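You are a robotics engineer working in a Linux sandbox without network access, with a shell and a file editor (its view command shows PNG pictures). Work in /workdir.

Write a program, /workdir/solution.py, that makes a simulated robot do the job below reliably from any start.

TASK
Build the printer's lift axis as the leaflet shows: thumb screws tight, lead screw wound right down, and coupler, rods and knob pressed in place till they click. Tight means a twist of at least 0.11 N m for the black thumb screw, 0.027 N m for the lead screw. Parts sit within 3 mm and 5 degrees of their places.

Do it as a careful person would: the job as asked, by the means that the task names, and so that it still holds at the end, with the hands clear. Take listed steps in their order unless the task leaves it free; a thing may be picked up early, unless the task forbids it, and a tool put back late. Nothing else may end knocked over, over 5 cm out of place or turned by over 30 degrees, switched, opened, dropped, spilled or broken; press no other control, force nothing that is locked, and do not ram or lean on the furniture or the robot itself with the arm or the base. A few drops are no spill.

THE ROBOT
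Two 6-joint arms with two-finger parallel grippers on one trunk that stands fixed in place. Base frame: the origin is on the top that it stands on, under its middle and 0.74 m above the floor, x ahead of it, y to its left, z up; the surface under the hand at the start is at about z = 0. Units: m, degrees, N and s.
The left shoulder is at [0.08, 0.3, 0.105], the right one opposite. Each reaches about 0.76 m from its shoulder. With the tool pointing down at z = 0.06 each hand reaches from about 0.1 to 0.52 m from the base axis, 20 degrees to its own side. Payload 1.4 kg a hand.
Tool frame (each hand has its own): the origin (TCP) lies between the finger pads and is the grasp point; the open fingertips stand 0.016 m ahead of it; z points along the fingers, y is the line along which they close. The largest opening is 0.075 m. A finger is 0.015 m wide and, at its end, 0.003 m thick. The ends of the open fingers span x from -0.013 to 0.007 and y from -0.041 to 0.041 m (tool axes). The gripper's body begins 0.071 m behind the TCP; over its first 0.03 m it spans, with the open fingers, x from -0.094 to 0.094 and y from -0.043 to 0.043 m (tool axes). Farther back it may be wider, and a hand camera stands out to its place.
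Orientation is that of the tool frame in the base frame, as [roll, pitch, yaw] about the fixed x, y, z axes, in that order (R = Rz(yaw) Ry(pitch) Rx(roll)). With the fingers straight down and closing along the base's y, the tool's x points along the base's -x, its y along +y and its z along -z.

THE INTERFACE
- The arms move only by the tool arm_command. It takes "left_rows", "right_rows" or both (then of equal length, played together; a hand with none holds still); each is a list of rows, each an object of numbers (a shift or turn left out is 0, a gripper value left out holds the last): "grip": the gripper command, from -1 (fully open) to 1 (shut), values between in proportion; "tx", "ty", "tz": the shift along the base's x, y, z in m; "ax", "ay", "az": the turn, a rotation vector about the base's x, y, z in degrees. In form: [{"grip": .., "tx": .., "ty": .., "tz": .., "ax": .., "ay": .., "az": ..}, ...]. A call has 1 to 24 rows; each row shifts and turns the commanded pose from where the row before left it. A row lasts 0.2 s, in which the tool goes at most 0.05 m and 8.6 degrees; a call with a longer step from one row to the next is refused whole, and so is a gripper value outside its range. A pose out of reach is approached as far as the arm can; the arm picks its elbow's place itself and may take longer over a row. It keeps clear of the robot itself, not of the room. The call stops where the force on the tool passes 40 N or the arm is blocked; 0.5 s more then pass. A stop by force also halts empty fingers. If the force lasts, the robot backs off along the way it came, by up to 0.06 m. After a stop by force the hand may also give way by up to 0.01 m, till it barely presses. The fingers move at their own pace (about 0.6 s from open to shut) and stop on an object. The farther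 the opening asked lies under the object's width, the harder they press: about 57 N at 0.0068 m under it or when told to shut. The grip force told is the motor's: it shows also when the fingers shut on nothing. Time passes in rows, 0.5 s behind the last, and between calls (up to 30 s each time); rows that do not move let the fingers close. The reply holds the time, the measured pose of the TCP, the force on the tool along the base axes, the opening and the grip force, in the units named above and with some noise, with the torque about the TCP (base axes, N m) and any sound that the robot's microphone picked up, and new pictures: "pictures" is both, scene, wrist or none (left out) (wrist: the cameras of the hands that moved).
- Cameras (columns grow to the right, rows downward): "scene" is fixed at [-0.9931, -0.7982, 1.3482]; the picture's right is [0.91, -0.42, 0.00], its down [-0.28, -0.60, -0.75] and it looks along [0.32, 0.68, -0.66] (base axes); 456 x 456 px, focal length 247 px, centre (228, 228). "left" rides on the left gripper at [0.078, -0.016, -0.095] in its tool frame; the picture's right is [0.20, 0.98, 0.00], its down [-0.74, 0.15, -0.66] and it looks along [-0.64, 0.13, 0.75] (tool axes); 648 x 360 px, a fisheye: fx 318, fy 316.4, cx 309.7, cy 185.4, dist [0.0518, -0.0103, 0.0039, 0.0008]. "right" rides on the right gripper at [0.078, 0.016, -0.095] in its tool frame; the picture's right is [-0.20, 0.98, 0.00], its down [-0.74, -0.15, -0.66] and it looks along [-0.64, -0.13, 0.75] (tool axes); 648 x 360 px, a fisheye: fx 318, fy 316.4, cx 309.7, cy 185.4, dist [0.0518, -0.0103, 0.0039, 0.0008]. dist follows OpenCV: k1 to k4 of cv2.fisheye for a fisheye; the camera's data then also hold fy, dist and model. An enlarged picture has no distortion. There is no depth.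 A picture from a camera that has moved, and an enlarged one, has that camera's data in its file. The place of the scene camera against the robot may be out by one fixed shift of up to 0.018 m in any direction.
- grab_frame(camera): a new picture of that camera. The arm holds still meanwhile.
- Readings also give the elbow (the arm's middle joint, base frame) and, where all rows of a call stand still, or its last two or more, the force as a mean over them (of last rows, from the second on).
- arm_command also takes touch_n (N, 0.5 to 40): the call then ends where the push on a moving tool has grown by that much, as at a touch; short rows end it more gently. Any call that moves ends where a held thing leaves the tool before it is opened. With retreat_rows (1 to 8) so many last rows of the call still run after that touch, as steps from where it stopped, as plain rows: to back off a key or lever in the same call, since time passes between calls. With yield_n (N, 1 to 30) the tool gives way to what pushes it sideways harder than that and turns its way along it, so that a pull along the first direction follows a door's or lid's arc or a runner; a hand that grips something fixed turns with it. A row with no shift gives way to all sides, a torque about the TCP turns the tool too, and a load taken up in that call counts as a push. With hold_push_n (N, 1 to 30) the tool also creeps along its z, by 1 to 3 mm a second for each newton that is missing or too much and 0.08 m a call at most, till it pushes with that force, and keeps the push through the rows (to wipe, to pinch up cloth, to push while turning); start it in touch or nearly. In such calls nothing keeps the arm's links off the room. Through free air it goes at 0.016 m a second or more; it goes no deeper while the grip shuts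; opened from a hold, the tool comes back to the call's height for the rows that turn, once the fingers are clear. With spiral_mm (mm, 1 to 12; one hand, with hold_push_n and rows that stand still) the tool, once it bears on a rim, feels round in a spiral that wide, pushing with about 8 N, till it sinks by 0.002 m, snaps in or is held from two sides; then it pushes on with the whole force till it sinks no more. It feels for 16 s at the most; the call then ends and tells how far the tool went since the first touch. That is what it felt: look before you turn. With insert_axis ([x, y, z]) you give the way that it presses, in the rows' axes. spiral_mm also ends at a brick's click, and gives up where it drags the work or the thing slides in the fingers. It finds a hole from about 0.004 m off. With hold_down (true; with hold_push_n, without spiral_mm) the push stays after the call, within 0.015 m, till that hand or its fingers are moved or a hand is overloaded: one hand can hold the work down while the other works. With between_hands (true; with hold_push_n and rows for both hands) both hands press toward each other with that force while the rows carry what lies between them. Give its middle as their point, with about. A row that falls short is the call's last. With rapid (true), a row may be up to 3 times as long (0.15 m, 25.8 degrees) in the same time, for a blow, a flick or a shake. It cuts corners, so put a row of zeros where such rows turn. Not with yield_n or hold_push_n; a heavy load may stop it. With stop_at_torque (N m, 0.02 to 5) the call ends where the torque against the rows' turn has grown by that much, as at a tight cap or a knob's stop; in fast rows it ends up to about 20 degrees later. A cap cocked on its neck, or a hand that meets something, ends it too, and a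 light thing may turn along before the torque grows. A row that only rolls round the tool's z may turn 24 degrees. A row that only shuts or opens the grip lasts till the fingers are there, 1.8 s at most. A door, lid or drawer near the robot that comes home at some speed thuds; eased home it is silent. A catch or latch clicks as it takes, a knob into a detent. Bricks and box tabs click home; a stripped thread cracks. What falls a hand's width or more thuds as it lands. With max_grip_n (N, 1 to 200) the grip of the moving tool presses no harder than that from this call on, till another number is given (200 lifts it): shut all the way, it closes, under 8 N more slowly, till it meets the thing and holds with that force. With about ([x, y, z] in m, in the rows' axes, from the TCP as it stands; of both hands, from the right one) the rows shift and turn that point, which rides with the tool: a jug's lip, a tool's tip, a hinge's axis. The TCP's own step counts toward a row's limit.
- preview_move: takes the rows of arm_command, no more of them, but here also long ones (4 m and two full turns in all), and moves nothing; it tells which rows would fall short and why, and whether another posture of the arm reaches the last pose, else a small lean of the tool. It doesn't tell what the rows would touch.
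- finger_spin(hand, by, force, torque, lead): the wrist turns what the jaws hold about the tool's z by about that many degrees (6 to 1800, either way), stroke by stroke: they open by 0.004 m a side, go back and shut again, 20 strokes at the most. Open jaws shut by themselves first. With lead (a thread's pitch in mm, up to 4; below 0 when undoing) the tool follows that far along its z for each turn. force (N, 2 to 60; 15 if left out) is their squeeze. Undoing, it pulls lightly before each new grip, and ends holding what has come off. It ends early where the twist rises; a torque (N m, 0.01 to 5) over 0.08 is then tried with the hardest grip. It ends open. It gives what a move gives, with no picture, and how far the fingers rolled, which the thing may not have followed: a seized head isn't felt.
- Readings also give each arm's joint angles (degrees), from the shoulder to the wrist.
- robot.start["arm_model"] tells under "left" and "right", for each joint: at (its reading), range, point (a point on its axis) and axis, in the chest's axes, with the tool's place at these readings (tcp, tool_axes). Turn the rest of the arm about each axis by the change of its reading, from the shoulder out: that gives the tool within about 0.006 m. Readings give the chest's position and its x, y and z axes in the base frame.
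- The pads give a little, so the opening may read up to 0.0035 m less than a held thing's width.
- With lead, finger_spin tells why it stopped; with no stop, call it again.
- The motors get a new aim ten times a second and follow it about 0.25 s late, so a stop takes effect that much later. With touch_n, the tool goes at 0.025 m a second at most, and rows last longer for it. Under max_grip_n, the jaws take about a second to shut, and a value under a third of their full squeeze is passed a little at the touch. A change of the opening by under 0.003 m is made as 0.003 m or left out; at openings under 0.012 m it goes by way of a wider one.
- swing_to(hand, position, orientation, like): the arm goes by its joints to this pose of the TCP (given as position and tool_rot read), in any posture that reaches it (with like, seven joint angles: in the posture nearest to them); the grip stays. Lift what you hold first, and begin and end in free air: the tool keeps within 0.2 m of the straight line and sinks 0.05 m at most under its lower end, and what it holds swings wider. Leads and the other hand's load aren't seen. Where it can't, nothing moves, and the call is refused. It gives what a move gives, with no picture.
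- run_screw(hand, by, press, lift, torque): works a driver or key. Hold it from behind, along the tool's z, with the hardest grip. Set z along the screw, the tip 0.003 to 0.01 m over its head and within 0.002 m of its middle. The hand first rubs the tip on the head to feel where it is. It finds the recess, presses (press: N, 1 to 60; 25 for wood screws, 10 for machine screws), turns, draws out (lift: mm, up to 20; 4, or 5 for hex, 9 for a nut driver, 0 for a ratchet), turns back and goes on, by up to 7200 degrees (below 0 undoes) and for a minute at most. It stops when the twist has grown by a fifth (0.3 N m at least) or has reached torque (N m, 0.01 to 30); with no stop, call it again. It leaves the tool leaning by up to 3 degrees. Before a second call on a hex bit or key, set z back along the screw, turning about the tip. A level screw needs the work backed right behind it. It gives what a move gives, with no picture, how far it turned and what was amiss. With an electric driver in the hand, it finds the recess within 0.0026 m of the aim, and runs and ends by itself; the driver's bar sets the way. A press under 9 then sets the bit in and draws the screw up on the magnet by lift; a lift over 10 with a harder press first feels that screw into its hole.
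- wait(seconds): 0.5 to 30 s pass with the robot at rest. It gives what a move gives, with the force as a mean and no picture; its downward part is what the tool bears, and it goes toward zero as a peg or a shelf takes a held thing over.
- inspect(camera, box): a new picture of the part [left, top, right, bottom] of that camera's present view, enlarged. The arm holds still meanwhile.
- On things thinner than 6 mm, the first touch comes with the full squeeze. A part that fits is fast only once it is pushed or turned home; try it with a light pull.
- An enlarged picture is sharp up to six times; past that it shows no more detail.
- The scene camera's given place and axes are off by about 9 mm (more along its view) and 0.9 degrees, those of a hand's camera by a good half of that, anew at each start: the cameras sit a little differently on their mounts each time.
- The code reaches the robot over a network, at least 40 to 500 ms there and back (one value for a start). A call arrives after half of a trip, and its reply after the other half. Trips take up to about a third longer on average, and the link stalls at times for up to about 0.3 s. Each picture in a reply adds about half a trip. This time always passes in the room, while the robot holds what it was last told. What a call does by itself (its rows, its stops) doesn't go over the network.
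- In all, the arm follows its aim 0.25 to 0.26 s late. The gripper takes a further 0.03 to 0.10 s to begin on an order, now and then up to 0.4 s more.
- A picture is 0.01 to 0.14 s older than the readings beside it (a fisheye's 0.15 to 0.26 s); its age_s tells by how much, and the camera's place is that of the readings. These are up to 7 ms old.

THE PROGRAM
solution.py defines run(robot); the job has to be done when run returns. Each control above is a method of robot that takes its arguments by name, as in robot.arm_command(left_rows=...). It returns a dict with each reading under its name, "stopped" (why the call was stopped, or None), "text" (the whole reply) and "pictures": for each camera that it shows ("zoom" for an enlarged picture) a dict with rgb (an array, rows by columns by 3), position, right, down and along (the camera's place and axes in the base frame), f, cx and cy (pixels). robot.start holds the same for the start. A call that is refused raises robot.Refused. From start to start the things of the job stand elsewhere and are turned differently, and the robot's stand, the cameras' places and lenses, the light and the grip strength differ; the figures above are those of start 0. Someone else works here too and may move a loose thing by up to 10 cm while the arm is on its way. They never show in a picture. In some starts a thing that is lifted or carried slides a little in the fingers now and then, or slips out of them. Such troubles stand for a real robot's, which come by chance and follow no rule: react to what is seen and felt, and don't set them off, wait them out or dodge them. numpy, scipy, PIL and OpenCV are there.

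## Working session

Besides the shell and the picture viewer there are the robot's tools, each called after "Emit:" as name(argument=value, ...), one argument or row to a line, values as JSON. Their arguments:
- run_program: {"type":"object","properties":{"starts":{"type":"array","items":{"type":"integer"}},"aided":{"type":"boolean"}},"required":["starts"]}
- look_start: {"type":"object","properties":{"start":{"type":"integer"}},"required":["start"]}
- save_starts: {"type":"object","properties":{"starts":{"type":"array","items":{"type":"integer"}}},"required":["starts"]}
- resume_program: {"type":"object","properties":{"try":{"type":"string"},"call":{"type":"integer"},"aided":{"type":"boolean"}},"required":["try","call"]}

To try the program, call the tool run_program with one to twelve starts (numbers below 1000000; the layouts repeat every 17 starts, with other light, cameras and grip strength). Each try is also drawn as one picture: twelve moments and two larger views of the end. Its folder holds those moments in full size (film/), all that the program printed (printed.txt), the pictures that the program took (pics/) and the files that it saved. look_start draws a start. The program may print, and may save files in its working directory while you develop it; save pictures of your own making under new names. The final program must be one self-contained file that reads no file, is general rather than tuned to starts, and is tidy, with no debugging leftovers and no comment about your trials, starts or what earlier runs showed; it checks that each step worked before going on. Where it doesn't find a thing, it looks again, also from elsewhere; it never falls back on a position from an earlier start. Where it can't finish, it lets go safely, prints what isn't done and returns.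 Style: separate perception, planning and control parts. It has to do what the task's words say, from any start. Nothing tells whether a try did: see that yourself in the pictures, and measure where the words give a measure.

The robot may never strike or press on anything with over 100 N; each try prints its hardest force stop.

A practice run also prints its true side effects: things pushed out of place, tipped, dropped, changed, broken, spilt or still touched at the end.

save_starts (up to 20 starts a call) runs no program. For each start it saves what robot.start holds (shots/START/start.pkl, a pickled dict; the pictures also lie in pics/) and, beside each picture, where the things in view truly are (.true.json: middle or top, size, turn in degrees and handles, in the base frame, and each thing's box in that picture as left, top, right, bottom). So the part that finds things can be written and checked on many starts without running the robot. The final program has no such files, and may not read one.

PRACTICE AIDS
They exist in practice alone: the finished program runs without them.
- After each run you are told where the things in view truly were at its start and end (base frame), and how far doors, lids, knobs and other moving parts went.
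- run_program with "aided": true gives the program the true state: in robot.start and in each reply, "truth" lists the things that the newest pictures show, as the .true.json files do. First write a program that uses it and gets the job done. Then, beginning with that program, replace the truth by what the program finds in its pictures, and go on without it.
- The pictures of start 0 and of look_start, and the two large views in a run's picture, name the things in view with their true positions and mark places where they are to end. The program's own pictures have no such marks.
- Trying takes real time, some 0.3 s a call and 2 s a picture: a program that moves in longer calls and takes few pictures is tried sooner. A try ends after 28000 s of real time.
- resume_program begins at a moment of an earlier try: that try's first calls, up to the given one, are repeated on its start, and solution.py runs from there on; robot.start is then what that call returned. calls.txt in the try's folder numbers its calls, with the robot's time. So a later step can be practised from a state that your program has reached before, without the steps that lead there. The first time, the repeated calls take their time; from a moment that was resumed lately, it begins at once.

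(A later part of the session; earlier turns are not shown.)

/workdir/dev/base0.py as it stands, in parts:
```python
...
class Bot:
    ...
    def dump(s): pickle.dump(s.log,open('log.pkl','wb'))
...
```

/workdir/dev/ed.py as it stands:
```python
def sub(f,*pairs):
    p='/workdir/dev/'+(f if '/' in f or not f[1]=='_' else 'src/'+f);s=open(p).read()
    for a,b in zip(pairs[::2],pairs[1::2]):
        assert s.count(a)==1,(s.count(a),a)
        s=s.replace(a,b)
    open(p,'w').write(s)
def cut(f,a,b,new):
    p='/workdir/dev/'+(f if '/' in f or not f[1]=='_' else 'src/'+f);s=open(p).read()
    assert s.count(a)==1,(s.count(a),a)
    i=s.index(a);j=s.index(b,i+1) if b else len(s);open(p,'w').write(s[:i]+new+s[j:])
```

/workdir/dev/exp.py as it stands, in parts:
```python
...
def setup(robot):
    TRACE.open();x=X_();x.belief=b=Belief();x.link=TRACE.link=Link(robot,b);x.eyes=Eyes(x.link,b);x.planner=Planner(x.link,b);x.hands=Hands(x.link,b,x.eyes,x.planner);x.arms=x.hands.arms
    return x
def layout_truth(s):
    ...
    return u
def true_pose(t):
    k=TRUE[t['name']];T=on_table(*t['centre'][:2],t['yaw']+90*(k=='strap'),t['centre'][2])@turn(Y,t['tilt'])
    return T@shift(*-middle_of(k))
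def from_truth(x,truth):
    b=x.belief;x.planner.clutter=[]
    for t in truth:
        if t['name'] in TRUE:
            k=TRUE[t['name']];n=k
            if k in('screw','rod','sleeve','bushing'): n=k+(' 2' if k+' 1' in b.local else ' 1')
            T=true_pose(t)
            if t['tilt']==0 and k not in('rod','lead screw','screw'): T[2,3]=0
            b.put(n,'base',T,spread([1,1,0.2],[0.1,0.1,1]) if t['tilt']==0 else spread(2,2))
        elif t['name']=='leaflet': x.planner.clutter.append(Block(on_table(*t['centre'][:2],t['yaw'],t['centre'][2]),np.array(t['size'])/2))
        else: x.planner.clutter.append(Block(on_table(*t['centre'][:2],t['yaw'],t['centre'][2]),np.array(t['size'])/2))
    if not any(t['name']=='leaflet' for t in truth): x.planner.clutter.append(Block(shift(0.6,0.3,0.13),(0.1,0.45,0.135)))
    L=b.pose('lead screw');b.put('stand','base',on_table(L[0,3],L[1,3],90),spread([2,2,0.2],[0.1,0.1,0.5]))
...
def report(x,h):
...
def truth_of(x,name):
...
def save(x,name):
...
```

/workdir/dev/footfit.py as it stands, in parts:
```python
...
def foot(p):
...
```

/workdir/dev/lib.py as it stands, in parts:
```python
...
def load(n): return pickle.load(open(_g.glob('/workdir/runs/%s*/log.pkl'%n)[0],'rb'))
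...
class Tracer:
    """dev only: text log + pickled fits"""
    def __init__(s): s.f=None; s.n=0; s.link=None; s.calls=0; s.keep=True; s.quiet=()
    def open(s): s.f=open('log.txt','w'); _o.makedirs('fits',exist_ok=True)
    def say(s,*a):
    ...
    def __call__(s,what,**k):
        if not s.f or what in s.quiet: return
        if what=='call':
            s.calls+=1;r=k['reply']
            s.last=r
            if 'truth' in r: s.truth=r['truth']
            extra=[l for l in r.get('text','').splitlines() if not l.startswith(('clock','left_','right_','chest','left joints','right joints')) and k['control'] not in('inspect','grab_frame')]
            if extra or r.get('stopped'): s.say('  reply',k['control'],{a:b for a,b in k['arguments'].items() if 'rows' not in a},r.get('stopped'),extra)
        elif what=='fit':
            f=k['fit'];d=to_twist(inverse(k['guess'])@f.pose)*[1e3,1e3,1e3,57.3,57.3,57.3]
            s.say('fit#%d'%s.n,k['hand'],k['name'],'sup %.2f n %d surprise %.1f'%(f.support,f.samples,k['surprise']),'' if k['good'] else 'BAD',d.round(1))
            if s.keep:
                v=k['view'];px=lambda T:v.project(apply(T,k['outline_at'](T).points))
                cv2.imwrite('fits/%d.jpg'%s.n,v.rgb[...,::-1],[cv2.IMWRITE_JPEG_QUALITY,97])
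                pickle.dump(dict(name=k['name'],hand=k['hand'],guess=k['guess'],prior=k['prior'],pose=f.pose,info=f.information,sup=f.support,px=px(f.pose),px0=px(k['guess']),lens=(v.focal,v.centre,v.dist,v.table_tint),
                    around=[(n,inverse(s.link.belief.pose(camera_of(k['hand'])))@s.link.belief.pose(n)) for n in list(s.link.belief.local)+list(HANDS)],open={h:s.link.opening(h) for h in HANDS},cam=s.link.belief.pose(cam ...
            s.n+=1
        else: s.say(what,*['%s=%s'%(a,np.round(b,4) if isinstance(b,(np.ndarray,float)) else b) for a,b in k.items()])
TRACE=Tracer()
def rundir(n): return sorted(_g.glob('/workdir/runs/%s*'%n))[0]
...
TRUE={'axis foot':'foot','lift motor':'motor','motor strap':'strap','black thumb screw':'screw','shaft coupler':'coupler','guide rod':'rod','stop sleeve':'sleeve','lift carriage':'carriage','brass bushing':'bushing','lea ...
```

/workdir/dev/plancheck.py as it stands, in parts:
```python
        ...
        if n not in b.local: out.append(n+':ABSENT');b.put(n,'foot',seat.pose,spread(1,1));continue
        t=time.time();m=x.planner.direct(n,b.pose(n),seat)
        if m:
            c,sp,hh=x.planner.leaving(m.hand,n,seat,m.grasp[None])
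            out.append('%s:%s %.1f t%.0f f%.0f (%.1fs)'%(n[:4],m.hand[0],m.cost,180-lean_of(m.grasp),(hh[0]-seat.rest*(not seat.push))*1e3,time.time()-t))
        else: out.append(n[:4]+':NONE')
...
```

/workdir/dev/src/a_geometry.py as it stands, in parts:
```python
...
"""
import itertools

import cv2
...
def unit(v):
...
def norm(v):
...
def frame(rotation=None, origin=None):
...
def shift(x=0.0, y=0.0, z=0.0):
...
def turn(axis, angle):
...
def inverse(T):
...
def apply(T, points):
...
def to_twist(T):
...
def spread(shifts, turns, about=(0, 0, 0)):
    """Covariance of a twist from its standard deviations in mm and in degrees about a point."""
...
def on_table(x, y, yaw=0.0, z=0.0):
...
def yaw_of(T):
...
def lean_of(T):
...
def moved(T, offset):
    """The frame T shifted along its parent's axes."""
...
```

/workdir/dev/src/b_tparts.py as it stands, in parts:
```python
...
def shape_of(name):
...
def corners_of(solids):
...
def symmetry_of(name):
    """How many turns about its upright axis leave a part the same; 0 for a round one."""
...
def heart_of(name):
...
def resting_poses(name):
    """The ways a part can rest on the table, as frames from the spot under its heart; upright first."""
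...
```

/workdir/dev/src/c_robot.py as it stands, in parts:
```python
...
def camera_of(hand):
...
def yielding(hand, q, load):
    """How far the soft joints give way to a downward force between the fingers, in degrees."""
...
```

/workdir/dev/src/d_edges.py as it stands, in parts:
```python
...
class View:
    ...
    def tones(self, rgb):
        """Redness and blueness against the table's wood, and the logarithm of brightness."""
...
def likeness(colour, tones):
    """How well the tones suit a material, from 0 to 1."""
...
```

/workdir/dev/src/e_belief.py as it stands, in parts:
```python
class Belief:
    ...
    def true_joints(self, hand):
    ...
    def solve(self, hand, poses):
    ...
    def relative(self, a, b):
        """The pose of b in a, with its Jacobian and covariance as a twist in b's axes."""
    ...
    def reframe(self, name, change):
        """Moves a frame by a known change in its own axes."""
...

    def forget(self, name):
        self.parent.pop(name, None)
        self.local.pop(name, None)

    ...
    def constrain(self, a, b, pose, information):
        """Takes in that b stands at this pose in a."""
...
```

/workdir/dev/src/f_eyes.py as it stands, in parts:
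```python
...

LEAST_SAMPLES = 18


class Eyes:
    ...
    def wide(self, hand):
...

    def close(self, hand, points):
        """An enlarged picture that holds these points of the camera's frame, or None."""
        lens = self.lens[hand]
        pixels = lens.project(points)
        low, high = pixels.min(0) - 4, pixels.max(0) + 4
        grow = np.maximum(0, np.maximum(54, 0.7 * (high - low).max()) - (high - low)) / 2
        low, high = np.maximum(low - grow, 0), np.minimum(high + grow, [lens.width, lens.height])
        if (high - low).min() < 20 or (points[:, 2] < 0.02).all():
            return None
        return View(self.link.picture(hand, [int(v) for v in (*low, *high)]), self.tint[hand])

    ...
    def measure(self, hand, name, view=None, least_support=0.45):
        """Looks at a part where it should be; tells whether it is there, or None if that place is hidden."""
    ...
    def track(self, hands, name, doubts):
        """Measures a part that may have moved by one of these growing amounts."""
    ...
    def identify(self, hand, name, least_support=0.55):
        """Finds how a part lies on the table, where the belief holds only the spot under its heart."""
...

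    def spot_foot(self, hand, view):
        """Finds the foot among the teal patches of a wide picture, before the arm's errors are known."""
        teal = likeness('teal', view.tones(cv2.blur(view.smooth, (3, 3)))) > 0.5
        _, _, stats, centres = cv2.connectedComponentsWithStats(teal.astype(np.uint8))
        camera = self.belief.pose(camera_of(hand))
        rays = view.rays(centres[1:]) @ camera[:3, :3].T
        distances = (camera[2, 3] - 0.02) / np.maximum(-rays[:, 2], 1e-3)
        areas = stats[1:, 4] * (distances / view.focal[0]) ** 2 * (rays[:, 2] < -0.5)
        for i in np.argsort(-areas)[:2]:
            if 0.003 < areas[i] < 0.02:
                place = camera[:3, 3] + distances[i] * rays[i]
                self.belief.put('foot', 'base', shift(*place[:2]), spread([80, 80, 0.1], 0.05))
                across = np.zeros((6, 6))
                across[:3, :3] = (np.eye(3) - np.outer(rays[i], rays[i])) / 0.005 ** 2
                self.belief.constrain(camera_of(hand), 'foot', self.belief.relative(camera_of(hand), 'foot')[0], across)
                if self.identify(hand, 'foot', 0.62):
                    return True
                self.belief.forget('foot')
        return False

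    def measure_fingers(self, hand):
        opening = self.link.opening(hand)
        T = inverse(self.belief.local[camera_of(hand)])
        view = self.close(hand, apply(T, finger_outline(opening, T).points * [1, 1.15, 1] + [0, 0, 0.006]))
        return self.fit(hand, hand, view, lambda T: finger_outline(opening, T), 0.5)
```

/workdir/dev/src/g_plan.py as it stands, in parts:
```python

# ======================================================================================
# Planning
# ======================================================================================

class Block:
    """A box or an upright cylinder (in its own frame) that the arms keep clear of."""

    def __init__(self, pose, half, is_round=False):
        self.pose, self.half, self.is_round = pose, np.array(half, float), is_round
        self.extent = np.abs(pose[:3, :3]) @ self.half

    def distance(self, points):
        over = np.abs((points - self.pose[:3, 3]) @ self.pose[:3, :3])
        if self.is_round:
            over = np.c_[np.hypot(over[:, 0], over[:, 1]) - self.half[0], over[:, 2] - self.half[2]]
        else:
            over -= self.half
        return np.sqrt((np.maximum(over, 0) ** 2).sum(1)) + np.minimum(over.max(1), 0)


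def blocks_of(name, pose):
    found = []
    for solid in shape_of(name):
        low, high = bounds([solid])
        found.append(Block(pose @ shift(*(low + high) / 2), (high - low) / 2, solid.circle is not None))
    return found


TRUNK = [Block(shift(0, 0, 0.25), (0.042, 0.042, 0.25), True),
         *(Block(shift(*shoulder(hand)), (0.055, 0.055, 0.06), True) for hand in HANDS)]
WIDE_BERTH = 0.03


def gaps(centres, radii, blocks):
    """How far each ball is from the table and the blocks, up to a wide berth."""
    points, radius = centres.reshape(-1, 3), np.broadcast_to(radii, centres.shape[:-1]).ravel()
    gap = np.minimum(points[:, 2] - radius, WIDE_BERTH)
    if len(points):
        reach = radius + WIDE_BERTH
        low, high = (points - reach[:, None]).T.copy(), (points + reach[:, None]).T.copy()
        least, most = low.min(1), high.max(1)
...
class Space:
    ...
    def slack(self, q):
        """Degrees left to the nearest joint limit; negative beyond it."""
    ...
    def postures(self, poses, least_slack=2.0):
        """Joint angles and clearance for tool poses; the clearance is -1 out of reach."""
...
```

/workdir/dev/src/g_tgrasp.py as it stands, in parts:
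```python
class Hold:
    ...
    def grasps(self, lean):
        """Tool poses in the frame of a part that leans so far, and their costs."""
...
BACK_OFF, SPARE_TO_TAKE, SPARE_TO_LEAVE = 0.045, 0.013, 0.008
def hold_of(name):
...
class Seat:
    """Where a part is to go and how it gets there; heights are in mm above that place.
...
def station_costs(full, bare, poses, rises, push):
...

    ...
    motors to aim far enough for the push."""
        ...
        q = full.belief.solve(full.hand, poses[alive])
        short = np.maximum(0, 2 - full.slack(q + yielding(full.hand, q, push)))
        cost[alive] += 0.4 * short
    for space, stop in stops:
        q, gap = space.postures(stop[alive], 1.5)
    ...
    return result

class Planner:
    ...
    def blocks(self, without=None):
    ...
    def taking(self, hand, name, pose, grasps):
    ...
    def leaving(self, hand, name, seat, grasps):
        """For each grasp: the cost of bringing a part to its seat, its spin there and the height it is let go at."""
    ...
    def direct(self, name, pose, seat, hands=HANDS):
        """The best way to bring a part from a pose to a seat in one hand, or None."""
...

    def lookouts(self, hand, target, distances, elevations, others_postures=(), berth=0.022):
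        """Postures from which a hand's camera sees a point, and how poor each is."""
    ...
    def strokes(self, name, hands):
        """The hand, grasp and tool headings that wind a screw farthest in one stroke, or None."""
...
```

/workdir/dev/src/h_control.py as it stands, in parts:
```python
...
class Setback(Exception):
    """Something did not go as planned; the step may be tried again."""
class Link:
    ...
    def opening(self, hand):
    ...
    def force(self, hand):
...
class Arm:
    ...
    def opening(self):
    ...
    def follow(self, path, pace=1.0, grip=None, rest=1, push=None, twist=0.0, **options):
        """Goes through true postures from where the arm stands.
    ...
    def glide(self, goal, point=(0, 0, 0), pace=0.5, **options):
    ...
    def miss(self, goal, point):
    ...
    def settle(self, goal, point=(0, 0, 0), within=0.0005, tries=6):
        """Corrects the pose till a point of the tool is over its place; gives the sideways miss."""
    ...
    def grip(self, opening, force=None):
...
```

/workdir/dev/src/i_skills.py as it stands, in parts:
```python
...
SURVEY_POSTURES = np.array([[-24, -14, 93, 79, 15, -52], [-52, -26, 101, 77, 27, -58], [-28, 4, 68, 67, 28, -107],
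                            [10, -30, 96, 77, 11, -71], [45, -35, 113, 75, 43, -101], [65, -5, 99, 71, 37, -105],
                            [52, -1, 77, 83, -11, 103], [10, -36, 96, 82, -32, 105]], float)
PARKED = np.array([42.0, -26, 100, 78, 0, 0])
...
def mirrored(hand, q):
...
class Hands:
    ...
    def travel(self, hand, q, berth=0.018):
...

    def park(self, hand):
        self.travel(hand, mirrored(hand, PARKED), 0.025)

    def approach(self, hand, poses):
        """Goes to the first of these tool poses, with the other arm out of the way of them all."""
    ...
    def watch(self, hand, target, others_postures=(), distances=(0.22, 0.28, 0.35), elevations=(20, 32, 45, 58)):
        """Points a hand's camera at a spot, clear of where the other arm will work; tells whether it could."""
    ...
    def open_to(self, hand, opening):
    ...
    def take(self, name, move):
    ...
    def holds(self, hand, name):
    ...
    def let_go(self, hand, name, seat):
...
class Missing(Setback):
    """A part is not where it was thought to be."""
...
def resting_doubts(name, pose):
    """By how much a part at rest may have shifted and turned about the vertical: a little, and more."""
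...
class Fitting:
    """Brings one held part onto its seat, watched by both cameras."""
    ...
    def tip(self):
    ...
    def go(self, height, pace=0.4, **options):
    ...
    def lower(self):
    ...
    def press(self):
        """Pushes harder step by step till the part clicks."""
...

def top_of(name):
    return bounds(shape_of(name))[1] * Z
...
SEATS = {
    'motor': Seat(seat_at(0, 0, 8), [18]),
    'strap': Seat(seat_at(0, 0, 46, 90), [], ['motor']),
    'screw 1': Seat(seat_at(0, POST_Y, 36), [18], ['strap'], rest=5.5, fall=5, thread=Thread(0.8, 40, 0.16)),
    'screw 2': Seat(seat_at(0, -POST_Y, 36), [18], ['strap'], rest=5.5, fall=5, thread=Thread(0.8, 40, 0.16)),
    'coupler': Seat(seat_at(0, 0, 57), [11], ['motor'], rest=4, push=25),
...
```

```bash
cd /workdir/dev; python3 - <<'E'
from ed import *
sub('g_tgrasp.py','''        short = np.maximum(0, 2 - full.slack(q + yielding(full.hand, q, push)))
        cost[alive] += 0.4 * short
''','''        ahead = yielding(full.hand, q, push)
        cost[alive] += 0.4 * np.maximum(0, 2 - full.slack(q + ahead)) + 0.03 * np.abs(ahead).max(1)
''','''    def lookouts(''','''    def free_spots(self, name):
        """A few spots on the table with room for a part, near it and in good reach."""
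        grid = np.array(list(itertools.product(np.arange(0.1, 0.46, 0.015), np.arange(-0.48, 0.48, 0.015), [0.008])))
        room = np.min([block.distance(grid) for block in self.blocks(name) + TRUNK], 0)
        spare = room - np.linalg.norm(corners_of(shape_of(name)) - heart_of(name), axis=1).max()
        wishes = [self.belief.pose(name)[:2, 3], (0.28, 0.0), (0.38, 0.0), (0.32, 0.2), (0.32, -0.2), (0.2, 0.1), (0.2, -0.1)]
        cost = cdist(wishes, grid[:, :2]) + 4 * np.maximum(0, 0.035 - spare) + (spare < 0.008)
        return grid[np.unique(cost.argmin(1)), :2]

    def relay(self, name, seat, legs=1):
        """The best move to a spot on the table from which a part can be brought on to its seat, or None."""
        pose, moves = self.belief.pose(name), []
        yaws = np.arange(0, 360 / (symmetry_of(name) or 1), 30 if symmetry_of(name) else 45)
        for spot, rest in itertools.product(self.free_spots(name), resting_poses(name)):
            for yaw in yaws if symmetry_of(name) or 30 < lean_of(rest) < 150 else [0]:
                if lean_of(rest) < 120 and heart_of(name)[2] * rest[2, 2] < 2 * hold_of(name).width:
                    via = on_table(*spot, yaw) @ rest
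                    onward = self.direct(name, via, seat)
                    first = onward and self.direct(name, pose, Seat(via, parent='base'))
                    if first:
                        first.cost = 0.5 * first.cost + onward.cost + 2
                        moves.append(first)
        return min(moves, key=lambda move: move.cost, default=None)

    def transfer(self, name, seat):
        """The next move that brings a part toward its seat."""
        moves = [self.direct(name, self.belief.pose(name), seat)]
        if moves[0] is None or moves[0].cost > 9:
            moves.append(self.relay(name, seat))
        return min(filter(None, moves), key=lambda move: move.cost, default=None)

    def lookouts(''','''def relay(self, name, seat, legs=1)''','''def relay(self, name, seat)''')
sub('i_skills.py','''def top_of(name):''','''class Winding:
    """Turns a screw home stroke by stroke."""

    def __init__(self, hands, name, seat):
        self.hands, self.belief, self.eyes, self.link = hands, hands.belief, hands.eyes, hands.link
        self.name, self.seat, self.thread = name, seat, seat.thread
        plan = hands.planner.strokes(name, HANDS)
        if plan is None:
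            raise Setback(f'no hand can turn the {name}')
        self.hand, self.grasp, self.angles = plan
        self.arm, self.cameras = hands.arms[self.hand], [self.hand]
        self.opening = hold_of(name).width + SPARE_TO_LEAVE + 0.001

    def height(self):
        return self.belief.local[self.name][2, 3] - self.seat.pose[2, 3]

    def tool(self, angle, sunk=0.0):
        origin = self.belief.pose(self.name)[:3, 3] - sunk * Z
        return frame(origin=origin) @ turn(Z, angle) @ self.grasp

    def arrive(self):
        middle = self.angles[len(self.angles) // 2]
        stations = [self.tool(middle) @ shift(z=-BACK_OFF)] + [self.tool(angle) for angle in self.angles[::3]]
        target = apply(self.belief.pose(self.name), top_of(self.name))
        if self.hands.watch(OTHER[self.hand], target, self.belief.solve(self.hand, np.array(stations))):
            self.cameras.append(OTHER[self.hand])
        self.hands.approach(self.hand, stations)
        self.hands.open_to(self.hand, self.opening)
        self.look()
        self.arm.glide(self.tool(middle), PINCH)
        self.swing(self.angles[len(self.angles) // 2::-1])

    def look(self):
        if self.eyes.track(self.cameras, 'foot', resting_doubts('foot', np.eye(4))) is False:
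            raise Missing('foot')
        doubts = [spread([0.15, 0.15, size], [0.3, 0.3, 0.01]) for size in (0.6, 3.0)]
        if self.eyes.track(self.cameras, self.name, doubts) is False:
            raise Missing(self.name)

    def swing(self, angles):
        self.arm.follow(self.arm.postures([self.tool(angle) for angle in angles]))

    def twist(self):
        return self.link.readings[self.hand + '_moment'][2]

    def turn_through(self, angles, pace=0.9):
        sinks = np.minimum(self.thread.pitch * (angles[0] - angles) / 360, max(0.0, self.height()))
        self.arm.follow(self.arm.postures([self.tool(*aim) for aim in zip(angles[1:], sinks[1:])]), pace, rest=2, push=1.5)
        self.belief.reframe(self.name, shift(z=-sinks[-1]))

    def stroke(self):
        """One stroke and the way back; gives the twist at its end."""
        self.arm.settle(self.tool(self.angles[0]), PINCH, 0.0008, 3)
        self.arm.grip(0.0, self.thread.squeeze)
        if not self.hands.holds(self.hand, self.name):
            self.arm.grip(self.opening, 200)
            raise Missing(self.name)
        self.turn_through(self.angles)
        twist = self.twist()
        TRACE('stroke', name=self.name, height=self.height() * 1e3, twist=twist, F=self.link.force(self.hand), miss=(self.arm.miss(self.tool(self.angles[-1]), PINCH) * 1e3).round(1))
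        self.arm.glide(self.tool(self.angles[-1] + 2), PINCH, push=0.0, rest=0)
        self.arm.grip(self.opening, 200)
        return twist

    def leave(self):
        half = len(self.angles) // 2
        self.swing(self.angles[:half - 1:-1])
        self.arm.glide(self.arm.pose() @ shift(z=-BACK_OFF))


def top_of(name):''')
open('src/j_job.py','w').write('''

# ======================================================================================
# The job
# ======================================================================================

class Job:
    def __init__(self, link, belief, eyes, planner, hands):
        self.link, self.belief, self.eyes, self.planner, self.hands = link, belief, eyes, planner, hands

    def fetch(self, name):
        """Gets a part into a hand that can bring it to its seat; gives that hand."""
        for _ in range(3):
            move = self.planner.transfer(name, SEATS[name])
            if move is None:
                raise Setback(f'no hand can bring the {name} to its place')
            TRACE('move', name=name, hand=move.hand, cost=move.cost, tilt=180 - lean_of(move.grasp), pinch=apply(move.grasp, PINCH), relay=move.seat is not SEATS[name] and move.seat.pose[:3, 3].round(3).tolist())
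            self.hands.take(name, move)
            if move.seat is SEATS[name]:
                return move.hand
            self.put(move.hand, name, move.seat)
        raise Setback(f'the {name} does not come into a good grasp')

    def put(self, hand, name, seat):
        fitting = Fitting(self.hands, hand, name, seat)
        fitting.arrive()
        if not len(seat.entries):
            fitting.look()
            fitting.go(0.006)
            fitting.arm.settle(fitting.tool(0.004), fitting.tip())
        fitting.lower()
        if seat.push and not fitting.press():
            TRACE('no click', name=name)
        self.hands.let_go(hand, name, seat)
        if seat.parent == 'foot':
            self.belief.put(name, 'foot', moved(fitting.goal, seat.rest * (not seat.push) * Z), spread([0.7, 0.7, 2], [1, 1, 1.0 * bool(symmetry_of(name)) + 0.01]))
            seen = self.eyes.track(fitting.cameras, name, [spread(0.01, 0.01)])
            TRACE('seated', name=name, seen=seen, off=(to_twist(inverse(fitting.goal) @ self.belief.local[name]) * [1e3, 1e3, 1e3, 57.3, 57.3, 57.3]).round(1))
        else:
            self.belief.put(name, 'base', fitting.goal, resting_doubts(name, fitting.goal)[0] * 4)

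    def wind(self, name):
        seat = SEATS[name]
        winding = Winding(self.hands, name, seat)
        winding.arrive()
        for count in range(80):
            twist = winding.stroke()
            if twist > seat.thread.tight:
                break
            if count % 3 == 2:
                winding.look()
            winding.swing(winding.angles[::-1])
        winding.leave()
''')
sub('exp.py',"x.arms=x.hands.arms","x.arms=x.hands.arms;x.job=Job(x.link,b,x.eyes,x.planner,x.hands)")
sub('plancheck.py',"x.planner.direct(n,b.pose(n),seat)","x.planner.transfer(n,seat)","n,seat,m.grasp[None])","n,m.seat,m.grasp[None])","(n[:4],m.hand[0]","(n[:4]+'*'*(m.seat is not seat),m.hand[0]")
E
cd /tmp; python3 /workdir/dev/plancheck.py 3 10 13 | sed 's/ (0.[0-9]s)//g'; python3 - <<'E'
import sys;sys.path.insert(0,'/workdir/dev')
from exp import *
for s in range(17):
    n=[TRUE[t['name']] for t in layout_truth(s) if t['name'] in TRUE];print(s,len(n),end='; ')
E
```

```text
3 moto:l 0.7 t0 f0 | stra:l 1.0 t0 f0 | scre:r 0.6 t0 f0 | wind r t0 230 | scre:r 7.0 t70 f0 | wind r t0 240 | coup*:r 8.9 t90 f0 (3.0s) | rod :r 1.5 t10 f0 | rod :r 1.5 t10 f0 | slee:r 3.2 t26 f10 | slee:r 3.2 t26 f10 | carr:r 2.4 t20 f0 | bush:r 1.9 t20 f5 | bushing 2:ABSENT | lead:r 1.6 t20 f0 | wind r t26 140 | top :l 3.0 t26 f0 | knob:r 2.4 t20 f0
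10 motor:ABSENT | stra:l 1.3 t10 f0 | scre*:r 6.9 t90 f-6 (4.6s) | wind l t10 200 | scre:r 6.5 t55 f0 | wind l t0 230 | coup:r 6.3 t44 f0 | rod :r 1.2 t10 f0 | rod :r 1.2 t10 f0 | slee:r 3.2 t26 f10 | slee:r 3.2 t26 f10 | carr:r 2.8 t20 f0 | bushing 1:ABSENT | bushing 2:ABSENT | lead:r 1.6 t20 f0 | wind r t20 140 | top *:r 5.0 t10 f0 (1.7s) | knob:r 2.3 t20 f0
13 moto:l 0.6 t0 f0 | strap:ABSENT | scre*:r 7.5 t105 f-6 (4.9s) | wind l t0 230 | scre*:r 6.8 t80 f-6 (6.2s) | wind r t0 240 | coup*:l 11.7 t135 f0 (3.0s) | rod :r 1.7 t10 f0 | rod :r 1.4 t10 f0 | slee:l 4.7 t44 f0 | slee:r 3.2 t26 f10 | carr*:r 5.2 t10 f0 (2.4s) | bush:r 2.0 t20 f5 | bush:l 2.0 t20 f5 | lead:r 1.6 t20 f0 | wind r t26 140 | top :r 2.2 t20 f0 | knob:r 2.4 t20 f0
0 14; 1 16; 2 14; 3 15; 4 13; 5 15; 6 14; 7 13; 8 15; 9 11; 10 13; 11 13; 12 14; 13 15; 14 15; 15 15; 16 15; 
```

```bash
cd /workdir/dev; python3 - <<'E'
from ed import *
sub('a_geometry.py','import itertools\n','import copy\nimport itertools\n')
sub('e_belief.py','''    def forget(self, name):''','''    def snapshot(self):
        return copy.deepcopy(vars(self))

    def go_back(self, snapshot):
        vars(self).update(snapshot)

    def forget(self, name):''')
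cut('f_eyes.py','    def spot_foot(','    def measure_fingers(','''    def teal_patches(self, hand, view):
        """Rays to the teal patches of a wide picture that are as large as the foot, largest first."""
        teal = likeness('teal', view.tones(cv2.blur(view.smooth, (3, 3)))) > 0.5
        _, _, stats, centres = cv2.connectedComponentsWithStats(teal.astype(np.uint8))
        camera, rays = self.belief.pose(camera_of(hand)), view.rays(centres[1:])
        falling = -rays @ camera[2, :3]
        distances = (camera[2, 3] - 0.02) / np.maximum(falling, 1e-3)
        areas = stats[1:, 4] * (distances / view.focal[0]) ** 2 * (falling > 0.5)
        return [rays[i] * distances[i] for i in np.argsort(-areas)[:2] if 0.003 < areas[i] < 0.02]

    def spot_foot(self, hand, view):
        """Finds the foot in a wide picture while the arm's errors are not yet known."""
        camera = camera_of(hand)
        for patch in self.teal_patches(hand, view):
            before, new = self.belief.snapshot(), 'foot' not in self.belief.local
            if new:
                self.belief.put('foot', 'base', shift(*apply(self.belief.pose(camera), patch)[:2]), spread([80, 80, 0.1], 0.05))
            T = self.belief.relative(camera, 'foot')[0]
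            sight, miss = unit(patch @ T[:3, :3]), unit(patch) * norm(apply(T, 0.02 * Z)) - apply(T, 0.02 * Z)
            if norm(miss) < 0.09:
                across = np.zeros((6, 6))
                across[:3, :3] = (np.eye(3) - np.outer(sight, sight)) / 0.005 ** 2
                self.belief.constrain(camera, 'foot', moved(T, miss), across)
                if self.identify(hand, 'foot', 0.62) if new else self.measure(hand, 'foot', least_support=0.62):
                    return True
            self.belief.go_back(before)
        return False

''')
sub('i_skills.py','''    def park(self, hand):
        self.travel(hand, mirrored(hand, PARKED), 0.025)
''','''    def rise(self, hand):
        """Lifts a hand from where it stands at the start, clear of what may be between its fingers."""
        arm = self.arms[hand]
        start = arm.pose()
        x, y = start[:2, 3]
        for place, tilt, pace in (((x, y, 0.14), 3, 0.5), ((x - 0.01, y, 0.23), 23, 1), ((min(x, 0.26), y, 0.23), 23, 1)):
            arm.glide(shift(*place) @ turn(Y, -tilt) @ frame(start[:3, :3]), pace=pace, rest=0)

    def assume(self, hand, posture):
        """Goes high above the table to a posture that is given for the left arm."""
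        offsets = self.belief.errors[hand][0]
        self.travel(hand, np.clip(mirrored(hand, posture), LOWEST + offsets + 3, HIGHEST + offsets - 3), 0.025)

    def park(self, hand):
        self.assume(hand, PARKED)
''')
sub('j_job.py','''    def fetch(self, name):''','''    def look_round(self):
        """Takes wide pictures of the table with both arms, and ties each arm to the foot."""
        for hand in HANDS:
            self.hands.rise(hand)
        self.hands.park('left')
        self.shots, self.sightings = [], {hand: [] for hand in HANDS}
        for hand in HANDS[::-1]:
            self.eyes.measure_fingers(hand)
            for posture in SURVEY_POSTURES:
                self.hands.assume(hand, posture)
                self.shots.append(self.eyes.shot(hand))
                self.sight_foot(hand, self.shots[-1].view)
            self.hands.park(hand)

    def sight_foot(self, hand, view=None):
        if self.sightings[hand]:
            seen = self.eyes.measure(hand, 'foot', least_support=0.55)
        else:
            seen = self.eyes.spot_foot(hand, view or self.eyes.wide(hand))
        if seen:
            self.sightings[hand].append(self.arms_joints(hand))

    def arms_joints(self, hand):
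        return self.belief.true_joints(hand)

    def calibrate(self, hand):
        """Looks at the foot from postures unlike those so far, to learn the arm's errors."""
        target = apply(self.belief.pose('foot'), 0.02 * Z)
        for _ in range(10):
            if len(self.sightings[hand]) >= 8:
                break
            q, cost = self.planner.lookouts(hand, target, (0.2, 0.26, 0.32), (40, 55, 70), berth=0.0295)
            novelty = cdist(q, self.sightings[hand]).min(1) if self.sightings[hand] else 0.0
            self.hands.travel(hand, q[np.argmin(cost - novelty / 25)], 0.028)
            self.sight_foot(hand)
        self.hands.park(hand)

    def fetch(self, name):''')
sub('f_eyes.py','''    def close(self, hand, points):''','''    def shot(self, hand):
        return Shot(hand, self.wide(hand), self.belief, self.link)

    def close(self, hand, points):''','''LEAST_SAMPLES = 18
''','''class Shot:
    """A wide picture with the readings of both arms at that time."""

    def __init__(self, hand, view, belief, link):
        self.hand, self.view = hand, view
        self.readings = {side: (belief.reading[side].copy(), belief.play[side].copy(), link.opening(side)) for side in HANDS}


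LEAST_SAMPLES = 18
''')
sub('lib.py',"if 'truth' in r: s.truth=r['truth']","if 'truth' in r:\n                s.truth=r['truth']\n                if s.truth: s.seen.append(s.truth)","s.quiet=()","s.quiet=(); s.seen=[]")
sub('exp.py',"def true_pose(t):","""def all_truth():
    u=[]
    for d in TRACE.seen[::-1]:
        for k in set(t['name'] for t in d):
            have=[v for v in u if v['name']==k];most=2 if k in('black thumb screw','guide rod','stop sleeve','brass bushing','leaflet') else 1
            for t in d:
                if t['name']==k and sum(v['name']==k for v in u)<most and not any(norm(np.subtract(t['centre'],v['centre']))<0.02 for v in have): u.append(t)
    return u
def true_pose(t):""","""            T=true_pose(t)
""","""            if k=='foot' and k in b.local: continue
            T=true_pose(t)
""","spread([1,1,0.2],[0.1,0.1,1]) if t['tilt']==0 else spread(2,2)","resting_doubts(n,T)[0]*6")
E
cat > /workdir/solution.py <<'E'
import sys; sys.path.insert(0,'/workdir/dev')
from exp import *
def steps(x,names):
    for n in names:
        h=x.job.fetch(n);x.job.put(h,n,SEATS[n]);TRACE.say('truth',truth_of(x,n),truth_of(x,'foot'))
        if SEATS[n].thread: save(x,'in '+n);x.job.wind(n)
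        save(x,n)
def run(robot):
    x=setup(robot);TRACE.quiet=('settle',);TRACE.seen.append(robot.start['truth'])
    x.job.look_round();truth=all_truth();from_truth(x,truth)
    for h in HANDS: x.job.calibrate(h);report(x,h)
    pickle.dump(dict(shots=x.job.shots,b=x.belief.__dict__,truth=truth),open('log.pkl','wb'));x.job.shots=[];save(x,'survey')
    steps(x,list(SEATS)[:7])
E
```

```text
(no output)
```

Emit:
run_program(
  starts=[3,10],
  aided=true,
)

```text
start 3: the program crashed; ended at 119 s after 77 calls; force stops 0; side effects: none; picture: runs/022_start3/film.png
truly, at the start (base frame, m): axis foot middle [0.283, -0.061, 0.023], turned -80.0 degrees; lift motor middle [0.391, 0.055, 0.03], turned -92.0 degrees; motor strap middle [0.255, 0.181, 0.004], turned -116.0 degrees; stop sleeve middle [0.231, -0.181, 0.03], turned -173.0 degrees; stop sleeve middle [0.191, 0.071, 0.03], turned -48.0 degrees; brass bushing middle [0.386, -0.072, 0.012], turned 156.0 degrees; lift carriage middle [0.284, -0.264, 0.01], turned -143.0 degrees; top block middle [0.067, -0.129, 0.009], turned -137.0 degrees; black thumb screw middle [0.412, -0.262, 0.026], turned 90.0 degrees; guide rod middle [0.412, -0.136, 0.09], turned 90.0 degrees; black thumb screw middle [0.406, -0.354, 0.009], turned -76.0 degrees; guide rod middle [0.412, -0.178, 0.09], turned 90.0 degrees; shaft coupler middle [0.268, 0.073, 0.01], turned 39.0 degrees; lead screw middle [0.412, -0.22, 0.073], turned 90.0 degrees; jog knob middle [0.318, 0.083, 0.009], turned 126.0 degrees; filament drive wheel middle [0.38, 0.372, 0.009], turned 90.0 degrees
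truly, at the end (base frame, m): axis foot middle [0.283, -0.061, 0.023], turned -80.0 degrees; lift motor middle [0.43, 0.096, 0.03], turned -84.0 degrees; motor strap middle [0.255, 0.181, 0.004], turned -116.0 degrees; stop sleeve middle [0.231, -0.181, 0.03], turned -173.0 degrees; brass bushing middle [0.17, -0.144, 0.012], turned 88.0 degrees; stop sleeve middle [0.191, 0.071, 0.03], turned -48.0 degrees; brass bushing middle [0.386, -0.072, 0.012], turned 156.0 degrees; lift carriage middle [0.284, -0.264, 0.01], turned -143.0 degrees; top block middle [0.067, -0.129, 0.009], turned -137.0 degrees; guide rod middle [0.412, -0.178, 0.09], turned 90.0 degrees; shaft coupler middle [0.268, 0.073, 0.01], turned 39.0 degrees; jog knob middle [0.318, 0.083, 0.009], turned 126.0 degrees; ring gear middle [0.264, 0.476, 0.015], turned -82.0 degrees; leaflet middle [0.574, -0.119, 0.133], turned -93.0 degrees; output carrier middle [0.247, 0.385, 0.018], turned -105.0 degrees; output bearing middle [0.317, 0.372, 0.004], turned 90.0 degrees
Traceback (most recent call last):
  File "solution.py", line 13, in run
    steps(x,list(SEATS)[:7])
    ~~~~~^^^^^^^^^^^^^^^^^^^
  File "solution.py", line 5, in steps
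    h=x.job.fetch(n);x.job.put(h,n,SEATS[n]);TRACE.say('truth',truth_of(x,n),truth_of(x,'foot'))
  File "/workdir/dev/src/j_job.py", line 55, in fetch
    self.hands.take(name, move)
    ~~~~~~~~~~~~~~~^^^^^^^^^^^^
  File "/workdir/dev/src/i_skills.py", line 88, in take
    raise Missing(name)
lib.Missing: the motor is not where it was

start 10: the program crashed; ended at 217 s after 135 calls; force stops 0; side effects: none; picture: runs/022_start10/film.png
truly, at the start (base frame, m): axis foot middle [0.245, -0.085, 0.023], turned -101.0 degrees; motor strap middle [0.18, 0.171, 0.004], turned -101.0 degrees; stop sleeve middle [0.432, -0.326, 0.03], turned -118.0 degrees; stop sleeve middle [0.365, -0.042, 0.03], turned -116.0 degrees; lift carriage middle [0.262, -0.354, 0.01], turned -31.0 degrees; top block middle [0.224, -0.233, 0.009], turned -163.0 degrees; black thumb screw middle [0.418, -0.24, 0.009], turned -160.0 degrees; guide rod middle [0.362, -0.136, 0.09], turned 90.0 degrees; black thumb screw middle [0.38, -0.375, 0.009], turned -90.0 degrees; guide rod middle [0.362, -0.178, 0.09], turned 90.0 degrees; shaft coupler middle [0.333, 0.055, 0.01], turned -90.0 degrees; lead screw middle [0.362, -0.22, 0.073], turned 90.0 degrees; jog knob middle [0.258, 0.119, 0.009], turned -17.0 degrees; filament drive wheel middle [0.33, 0.372, 0.009], turned 90.0 degrees; output bearing middle [0.267, 0.372, 0.004], turned 90.0 degrees; gearbox cover middle [0.324, 0.459, 0.007], turned -100.0 degrees
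truly, at the end (base frame, m): axis foot middle [0.245, -0.085, 0.023], turned -101.0 degrees; lift motor middle [0.245, -0.085, 0.038], turned 169.0 degrees; motor strap middle [0.245, -0.085, 0.05], turned -101.0 degrees; stop sleeve middle [0.432, -0.326, 0.03], turned -118.0 degrees; brass bushing middle [0.175, 0.034, 0.012], turned 88.0 degrees; stop sleeve middle [0.365, -0.042, 0.03], turned -116.0 degrees; brass bushing middle [0.084, 0.041, 0.012], turned -138.0 degrees; lift carriage middle [0.262, -0.354, 0.01], turned -31.0 degrees; top block middle [0.224, -0.233, 0.009], turned -163.0 degrees; black thumb screw middle [0.439, -0.299, 0.009], turned -160.0 degrees; guide rod middle [0.362, -0.136, 0.09], turned 90.0 degrees; black thumb screw middle [0.38, -0.375, 0.009], turned -90.0 degrees; guide rod middle [0.362, -0.178, 0.09], turned 90.0 degrees; shaft coupler middle [0.333, 0.055, 0.01], turned -90.0 degrees; lead screw middle [0.362, -0.22, 0.073], turned 90.0 degrees; jog knob middle [0.258, 0.119, 0.009], turned -17.0 degrees
Traceback (most recent call last):
  File "solution.py", line 13, in run
    steps(x,list(SEATS)[:7])
    ~~~~~^^^^^^^^^^^^^^^^^^^
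  File "solution.py", line 5, in steps
    h=x.job.fetch(n);x.job.put(h,n,SEATS[n]);TRACE.say('truth',truth_of(x,n),truth_of(x,'foot'))
  File "/workdir/dev/src/j_job.py", line 53, in fetch
    raise Setback(f'no hand can bring the {name} to its place')
lib.Setback: no hand can bring the screw 1 to its place
```

```bash
cd /workdir/runs; cut -c1-200 022_start3/log.txt | tail -8; echo; cut -c1-220 022_start10/log.txt | sed -n '/CHECKPOINT survey/,$p'
```

```text
[65 96] left errors [[-1.0, 0.75, -0.53, -1.14, -3.6, 1.11], [0.0, 0.03, 0.06, 0.16, 0.51, 0.21], [-0.18, -0.02, -0.02, -0.01, -0.07, -0.1], [0.0, 0.0, 0.0, 0.0, -0.01, -0.0]] mount [ 0.0742 -0.0185 -
[68 102] fit#16 right foot sup 0.82 n 388 surprise 2.2  [-0.4  0.5 -1.1  0.1  0.4  0.1]
[70 106] fit#17 right foot sup 0.87 n 459 surprise 2.3  [-0.   1.5  0.1  0.2  0.1 -0.1]
[72 111] right errors [[-0.31, -0.33, -0.01, 3.87, -1.18, -0.28], [0.0, 0.08, 0.09, 0.48, 0.65, 0.19], [-0.16, -0.01, -0.0, -0.07, -0.06, -0.08], [-0.0, -0.0, -0.0, -0.0, 0.01, -0.01]] mount [ 0.0755 
[72 111] CHECKPOINT survey 72
[72 111] move name=motor hand=right cost=0.7715 tilt=10.0 pinch=[0.   0.   0.03] relay=False
[76 118] fit#18 right motor sup 0.07 n 380 surprise 1.5 BAD [-1.9 -8.9 -0.1 -0.   0.  -0. ]
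[77 118] fit#19 right motor sup 0.06 n 413 surprise 1.3 BAD [-1.2 -9.1 -0.1  0.   0.   4.8]

[81 144] CHECKPOINT survey 81
[81 144] move name=motor hand=right cost=0.5053 tilt=0.0 pinch=[0.   0.   0.03] relay=False
[84 149] fit#22 right motor sup 0.85 n 329 surprise 3.2  [ 1.1 -2.3 -1.3 -0.2 -0.3  0.2]
[86 151] fit#23 right motor sup 0.89 n 353 surprise 1.8  [ 0.2 -0.1 -0.5  0.  -0.  -0.1]
[89 156] gripped name=motor w=0.0418 miss=[-0.2 -0.3 -0.1]
[94 167] fit#24 left foot sup 0.72 n 381 surprise 0.6  [-0.3  0.5 -0.3 -0.  -0.1 -0.2]
[95 167] fit#25 right foot sup 0.92 n 348 surprise 0.8  [ 0.5 -0.4 -0.1 -0.  -0.   0.1]
[96 167] fit#26 right motor sup 0.90 n 328 surprise 1.7  [ 0.4 -0.  -0.7  0.4  0.1  0. ]
[97 167] fit#27 left motor sup 0.78 n 285 surprise 2.1  [-0.2 -0.2  0.6  0.1 -0.   0.1]
[100 174] enter name=motor attempt=0 miss=0.2585 past=4.027 F=[-0.2  0.2 -0.9]
[102 177] lowered name=motor height=-1.5685 floor=0.0 F=[-1.3 -1.   0.1]
[105 180] fit#28 right motor sup 0.92 n 234 surprise 0.9  [-0.4 -0.  -1.6  0.1 -0.1  0.3]
[106 180] fit#29 left motor sup 0.86 n 255 surprise 1.9  [-0.2 -0.   0.   0.5  0.4  0.1]
[106 180] seated name=motor seen=True off=[-0.4  0.1 -1.4  0.5  0.2  0.3]
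[106 180] truth ([0.245, -0.085, 0.038], 169.0, 0, 'est', [0.2443, -0.0859, 0.0367], -11.4, 0.6) ([0.245, -0.085, 0.023], -101.0, 0, 'est', [0.2446, -0.0858, 0.0224], 78.3, 0.2)
[106 180] CHECKPOINT motor 106
[106 180] move name=strap hand=left cost=1.2556 tilt=10.0 pinch=[0.     0.     0.0094] relay=False
[110 187] fit#30 left strap sup 0.98 n 242 surprise 2.2  [ 0.7 -1.  -1.  -0.   0.3 -0.5]
[112 189] fit#31 left strap sup 0.98 n 242 surprise 0.9  [-0.1  0.2 -0.1  0.1  0.1  0. ]
[114 193] gripped name=strap w=0.0331 miss=[-0.2  0.7 -0.8]
[119 201] fit#32 right foot sup 0.77 n 377 surprise 3.1  [-3.1  1.3 -3.1  0.2  0.6  0.3]
[120 201] fit#33 left foot sup 0.93 n 338 surprise 1.9  [ 0.6 -1.4 -0.4 -0.1 -0.  -0.1]
[121 201] fit#34 left motor sup 0.94 n 46 surprise 0.9  [ 0.1 -0.1  0.1 -0.1  0.1 -0.2]
[122 201] fit#35 right motor sup 0.87 n 198 surprise 1.5  [-0.   0.2  0.2 -0.1  0.1 -0. ]
[123 201] fit#36 left strap sup 0.98 n 184 surprise 0.6  [-0.2  0.1 -0.3  0.1  0.3 -0. ]
[124 201] fit#37 right strap sup 0.98 n 155 surprise 2.7  [ 0.6 -0.2 -0.6  0.1 -0.4 -0.1]
[131 213] lowered name=strap height=-1.4269 floor=0.0 F=[ 1.  -1.   3.1]
[134 216] fit#38 left strap sup 0.99 n 239 surprise 1.1  [-0.7 -0.1 -0.3  0.2  0.7  0.2]
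[135 216] fit#39 right strap sup 0.88 n 230 surprise 2.7  [ 0.1 -0.4 -0.9  0.5 -0.5 -0.1]
[135 216] seated name=strap seen=True off=[-0.4 -0.4 -1.2  0.7  0.2  0.1]
[135 216] truth ([0.245, -0.085, 0.05], -101.0, 0, 'est', [0.2442, -0.0855, 0.0491], -11.3, 0.7) ([0.245, -0.085, 0.023], -101.0, 0, 'est', [0.2446, -0.0851, 0.0225], 78.6, 0.1)
[135 216] CHECKPOINT strap 135
```

```bash
cd /tmp; cat > t3.py <<'E'
import sys;sys.path.insert(0,'/workdir/dev')
from exp import *
x,_=pickle.load(open(rundir('022_start10')+'/strap.ck','rb'));b=x.belief
for n in('screw 1','screw 2'):
    P=b.pose(n);print(n,P[:3,3],P[:3,2],'foot',b.pose('foot')[:3,3],yaw_of(b.pose('foot')))
    G,c=hold_of(n).grasps(lean_of(P));tl=np.array([np.degrees(np.arctan2(-g[0,2],-g[2,2])) for g in G]).round()
    for h in HANDS:
        t=x.planner.taking(h,n,P,G)[0];l=x.planner.leaving(h,n,SEATS[n],G)[0]
        print(h,'take',sorted(set(tl[np.isfinite(t)].astype(int).tolist())),'leave',sorted(set(tl[np.isfinite(l)].astype(int).tolist())),b.errors[h][0])
    print(x.planner.free_spots(n))
print([(k.pose[:3,3],k.half) for k in x.planner.clutter if k.half[2]>0.05])
E
python3 t3.py
```

```text
screw 1 [ 0.454  -0.2935  0.009 ] [-0.9397 -0.342   0.    ] foot [ 0.2446 -0.0851  0.0002] 78.58654265666088
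left take [] leave [-70, -60, -55, -50, -44, 44, 50, 55] [ 0.7188  0.1063 -0.0027 -1.994   3.4029  4.254 ]
right take [] leave [-70, -60, -55, -50, -44, 44, 50, 55, 60, 70] [ 0.1449 -0.5227  0.1706 -0.6363  1.2283  0.8131]
[[ 0.13  -0.105]
 [ 0.175  0.12 ]
 [ 0.265  0.045]
 [ 0.325  0.195]
 [ 0.385  0.015]
 [ 0.445 -0.255]
 [ 0.445 -0.24 ]]
screw 2 [ 0.38  -0.359  0.009] [ 0. -1.  0.] foot [ 0.2446 -0.0851  0.0002] 78.58654265666088
left take [] leave [-70, -60, -55, -50, -44, 44] [ 0.7188  0.1063 -0.0027 -1.994   3.4029  4.254 ]
right take [-120, -105, -90, -80, -70, -60, -55, 70, 80, 90, 105] leave [-70, -60, -55, -50, -44, 44, 50] [ 0.1449 -0.5227  0.1706 -0.6363  1.2283  0.8131]
[[ 0.13  -0.105]
 [ 0.175  0.12 ]
 [ 0.265  0.045]
 [ 0.325  0.195]
 [ 0.385 -0.405]
 [ 0.385  0.015]
 [ 0.445 -0.225]]
[(array([0.541, 0.048, 0.133]), array([0.21  , 0.0965, 0.1325]))]
```

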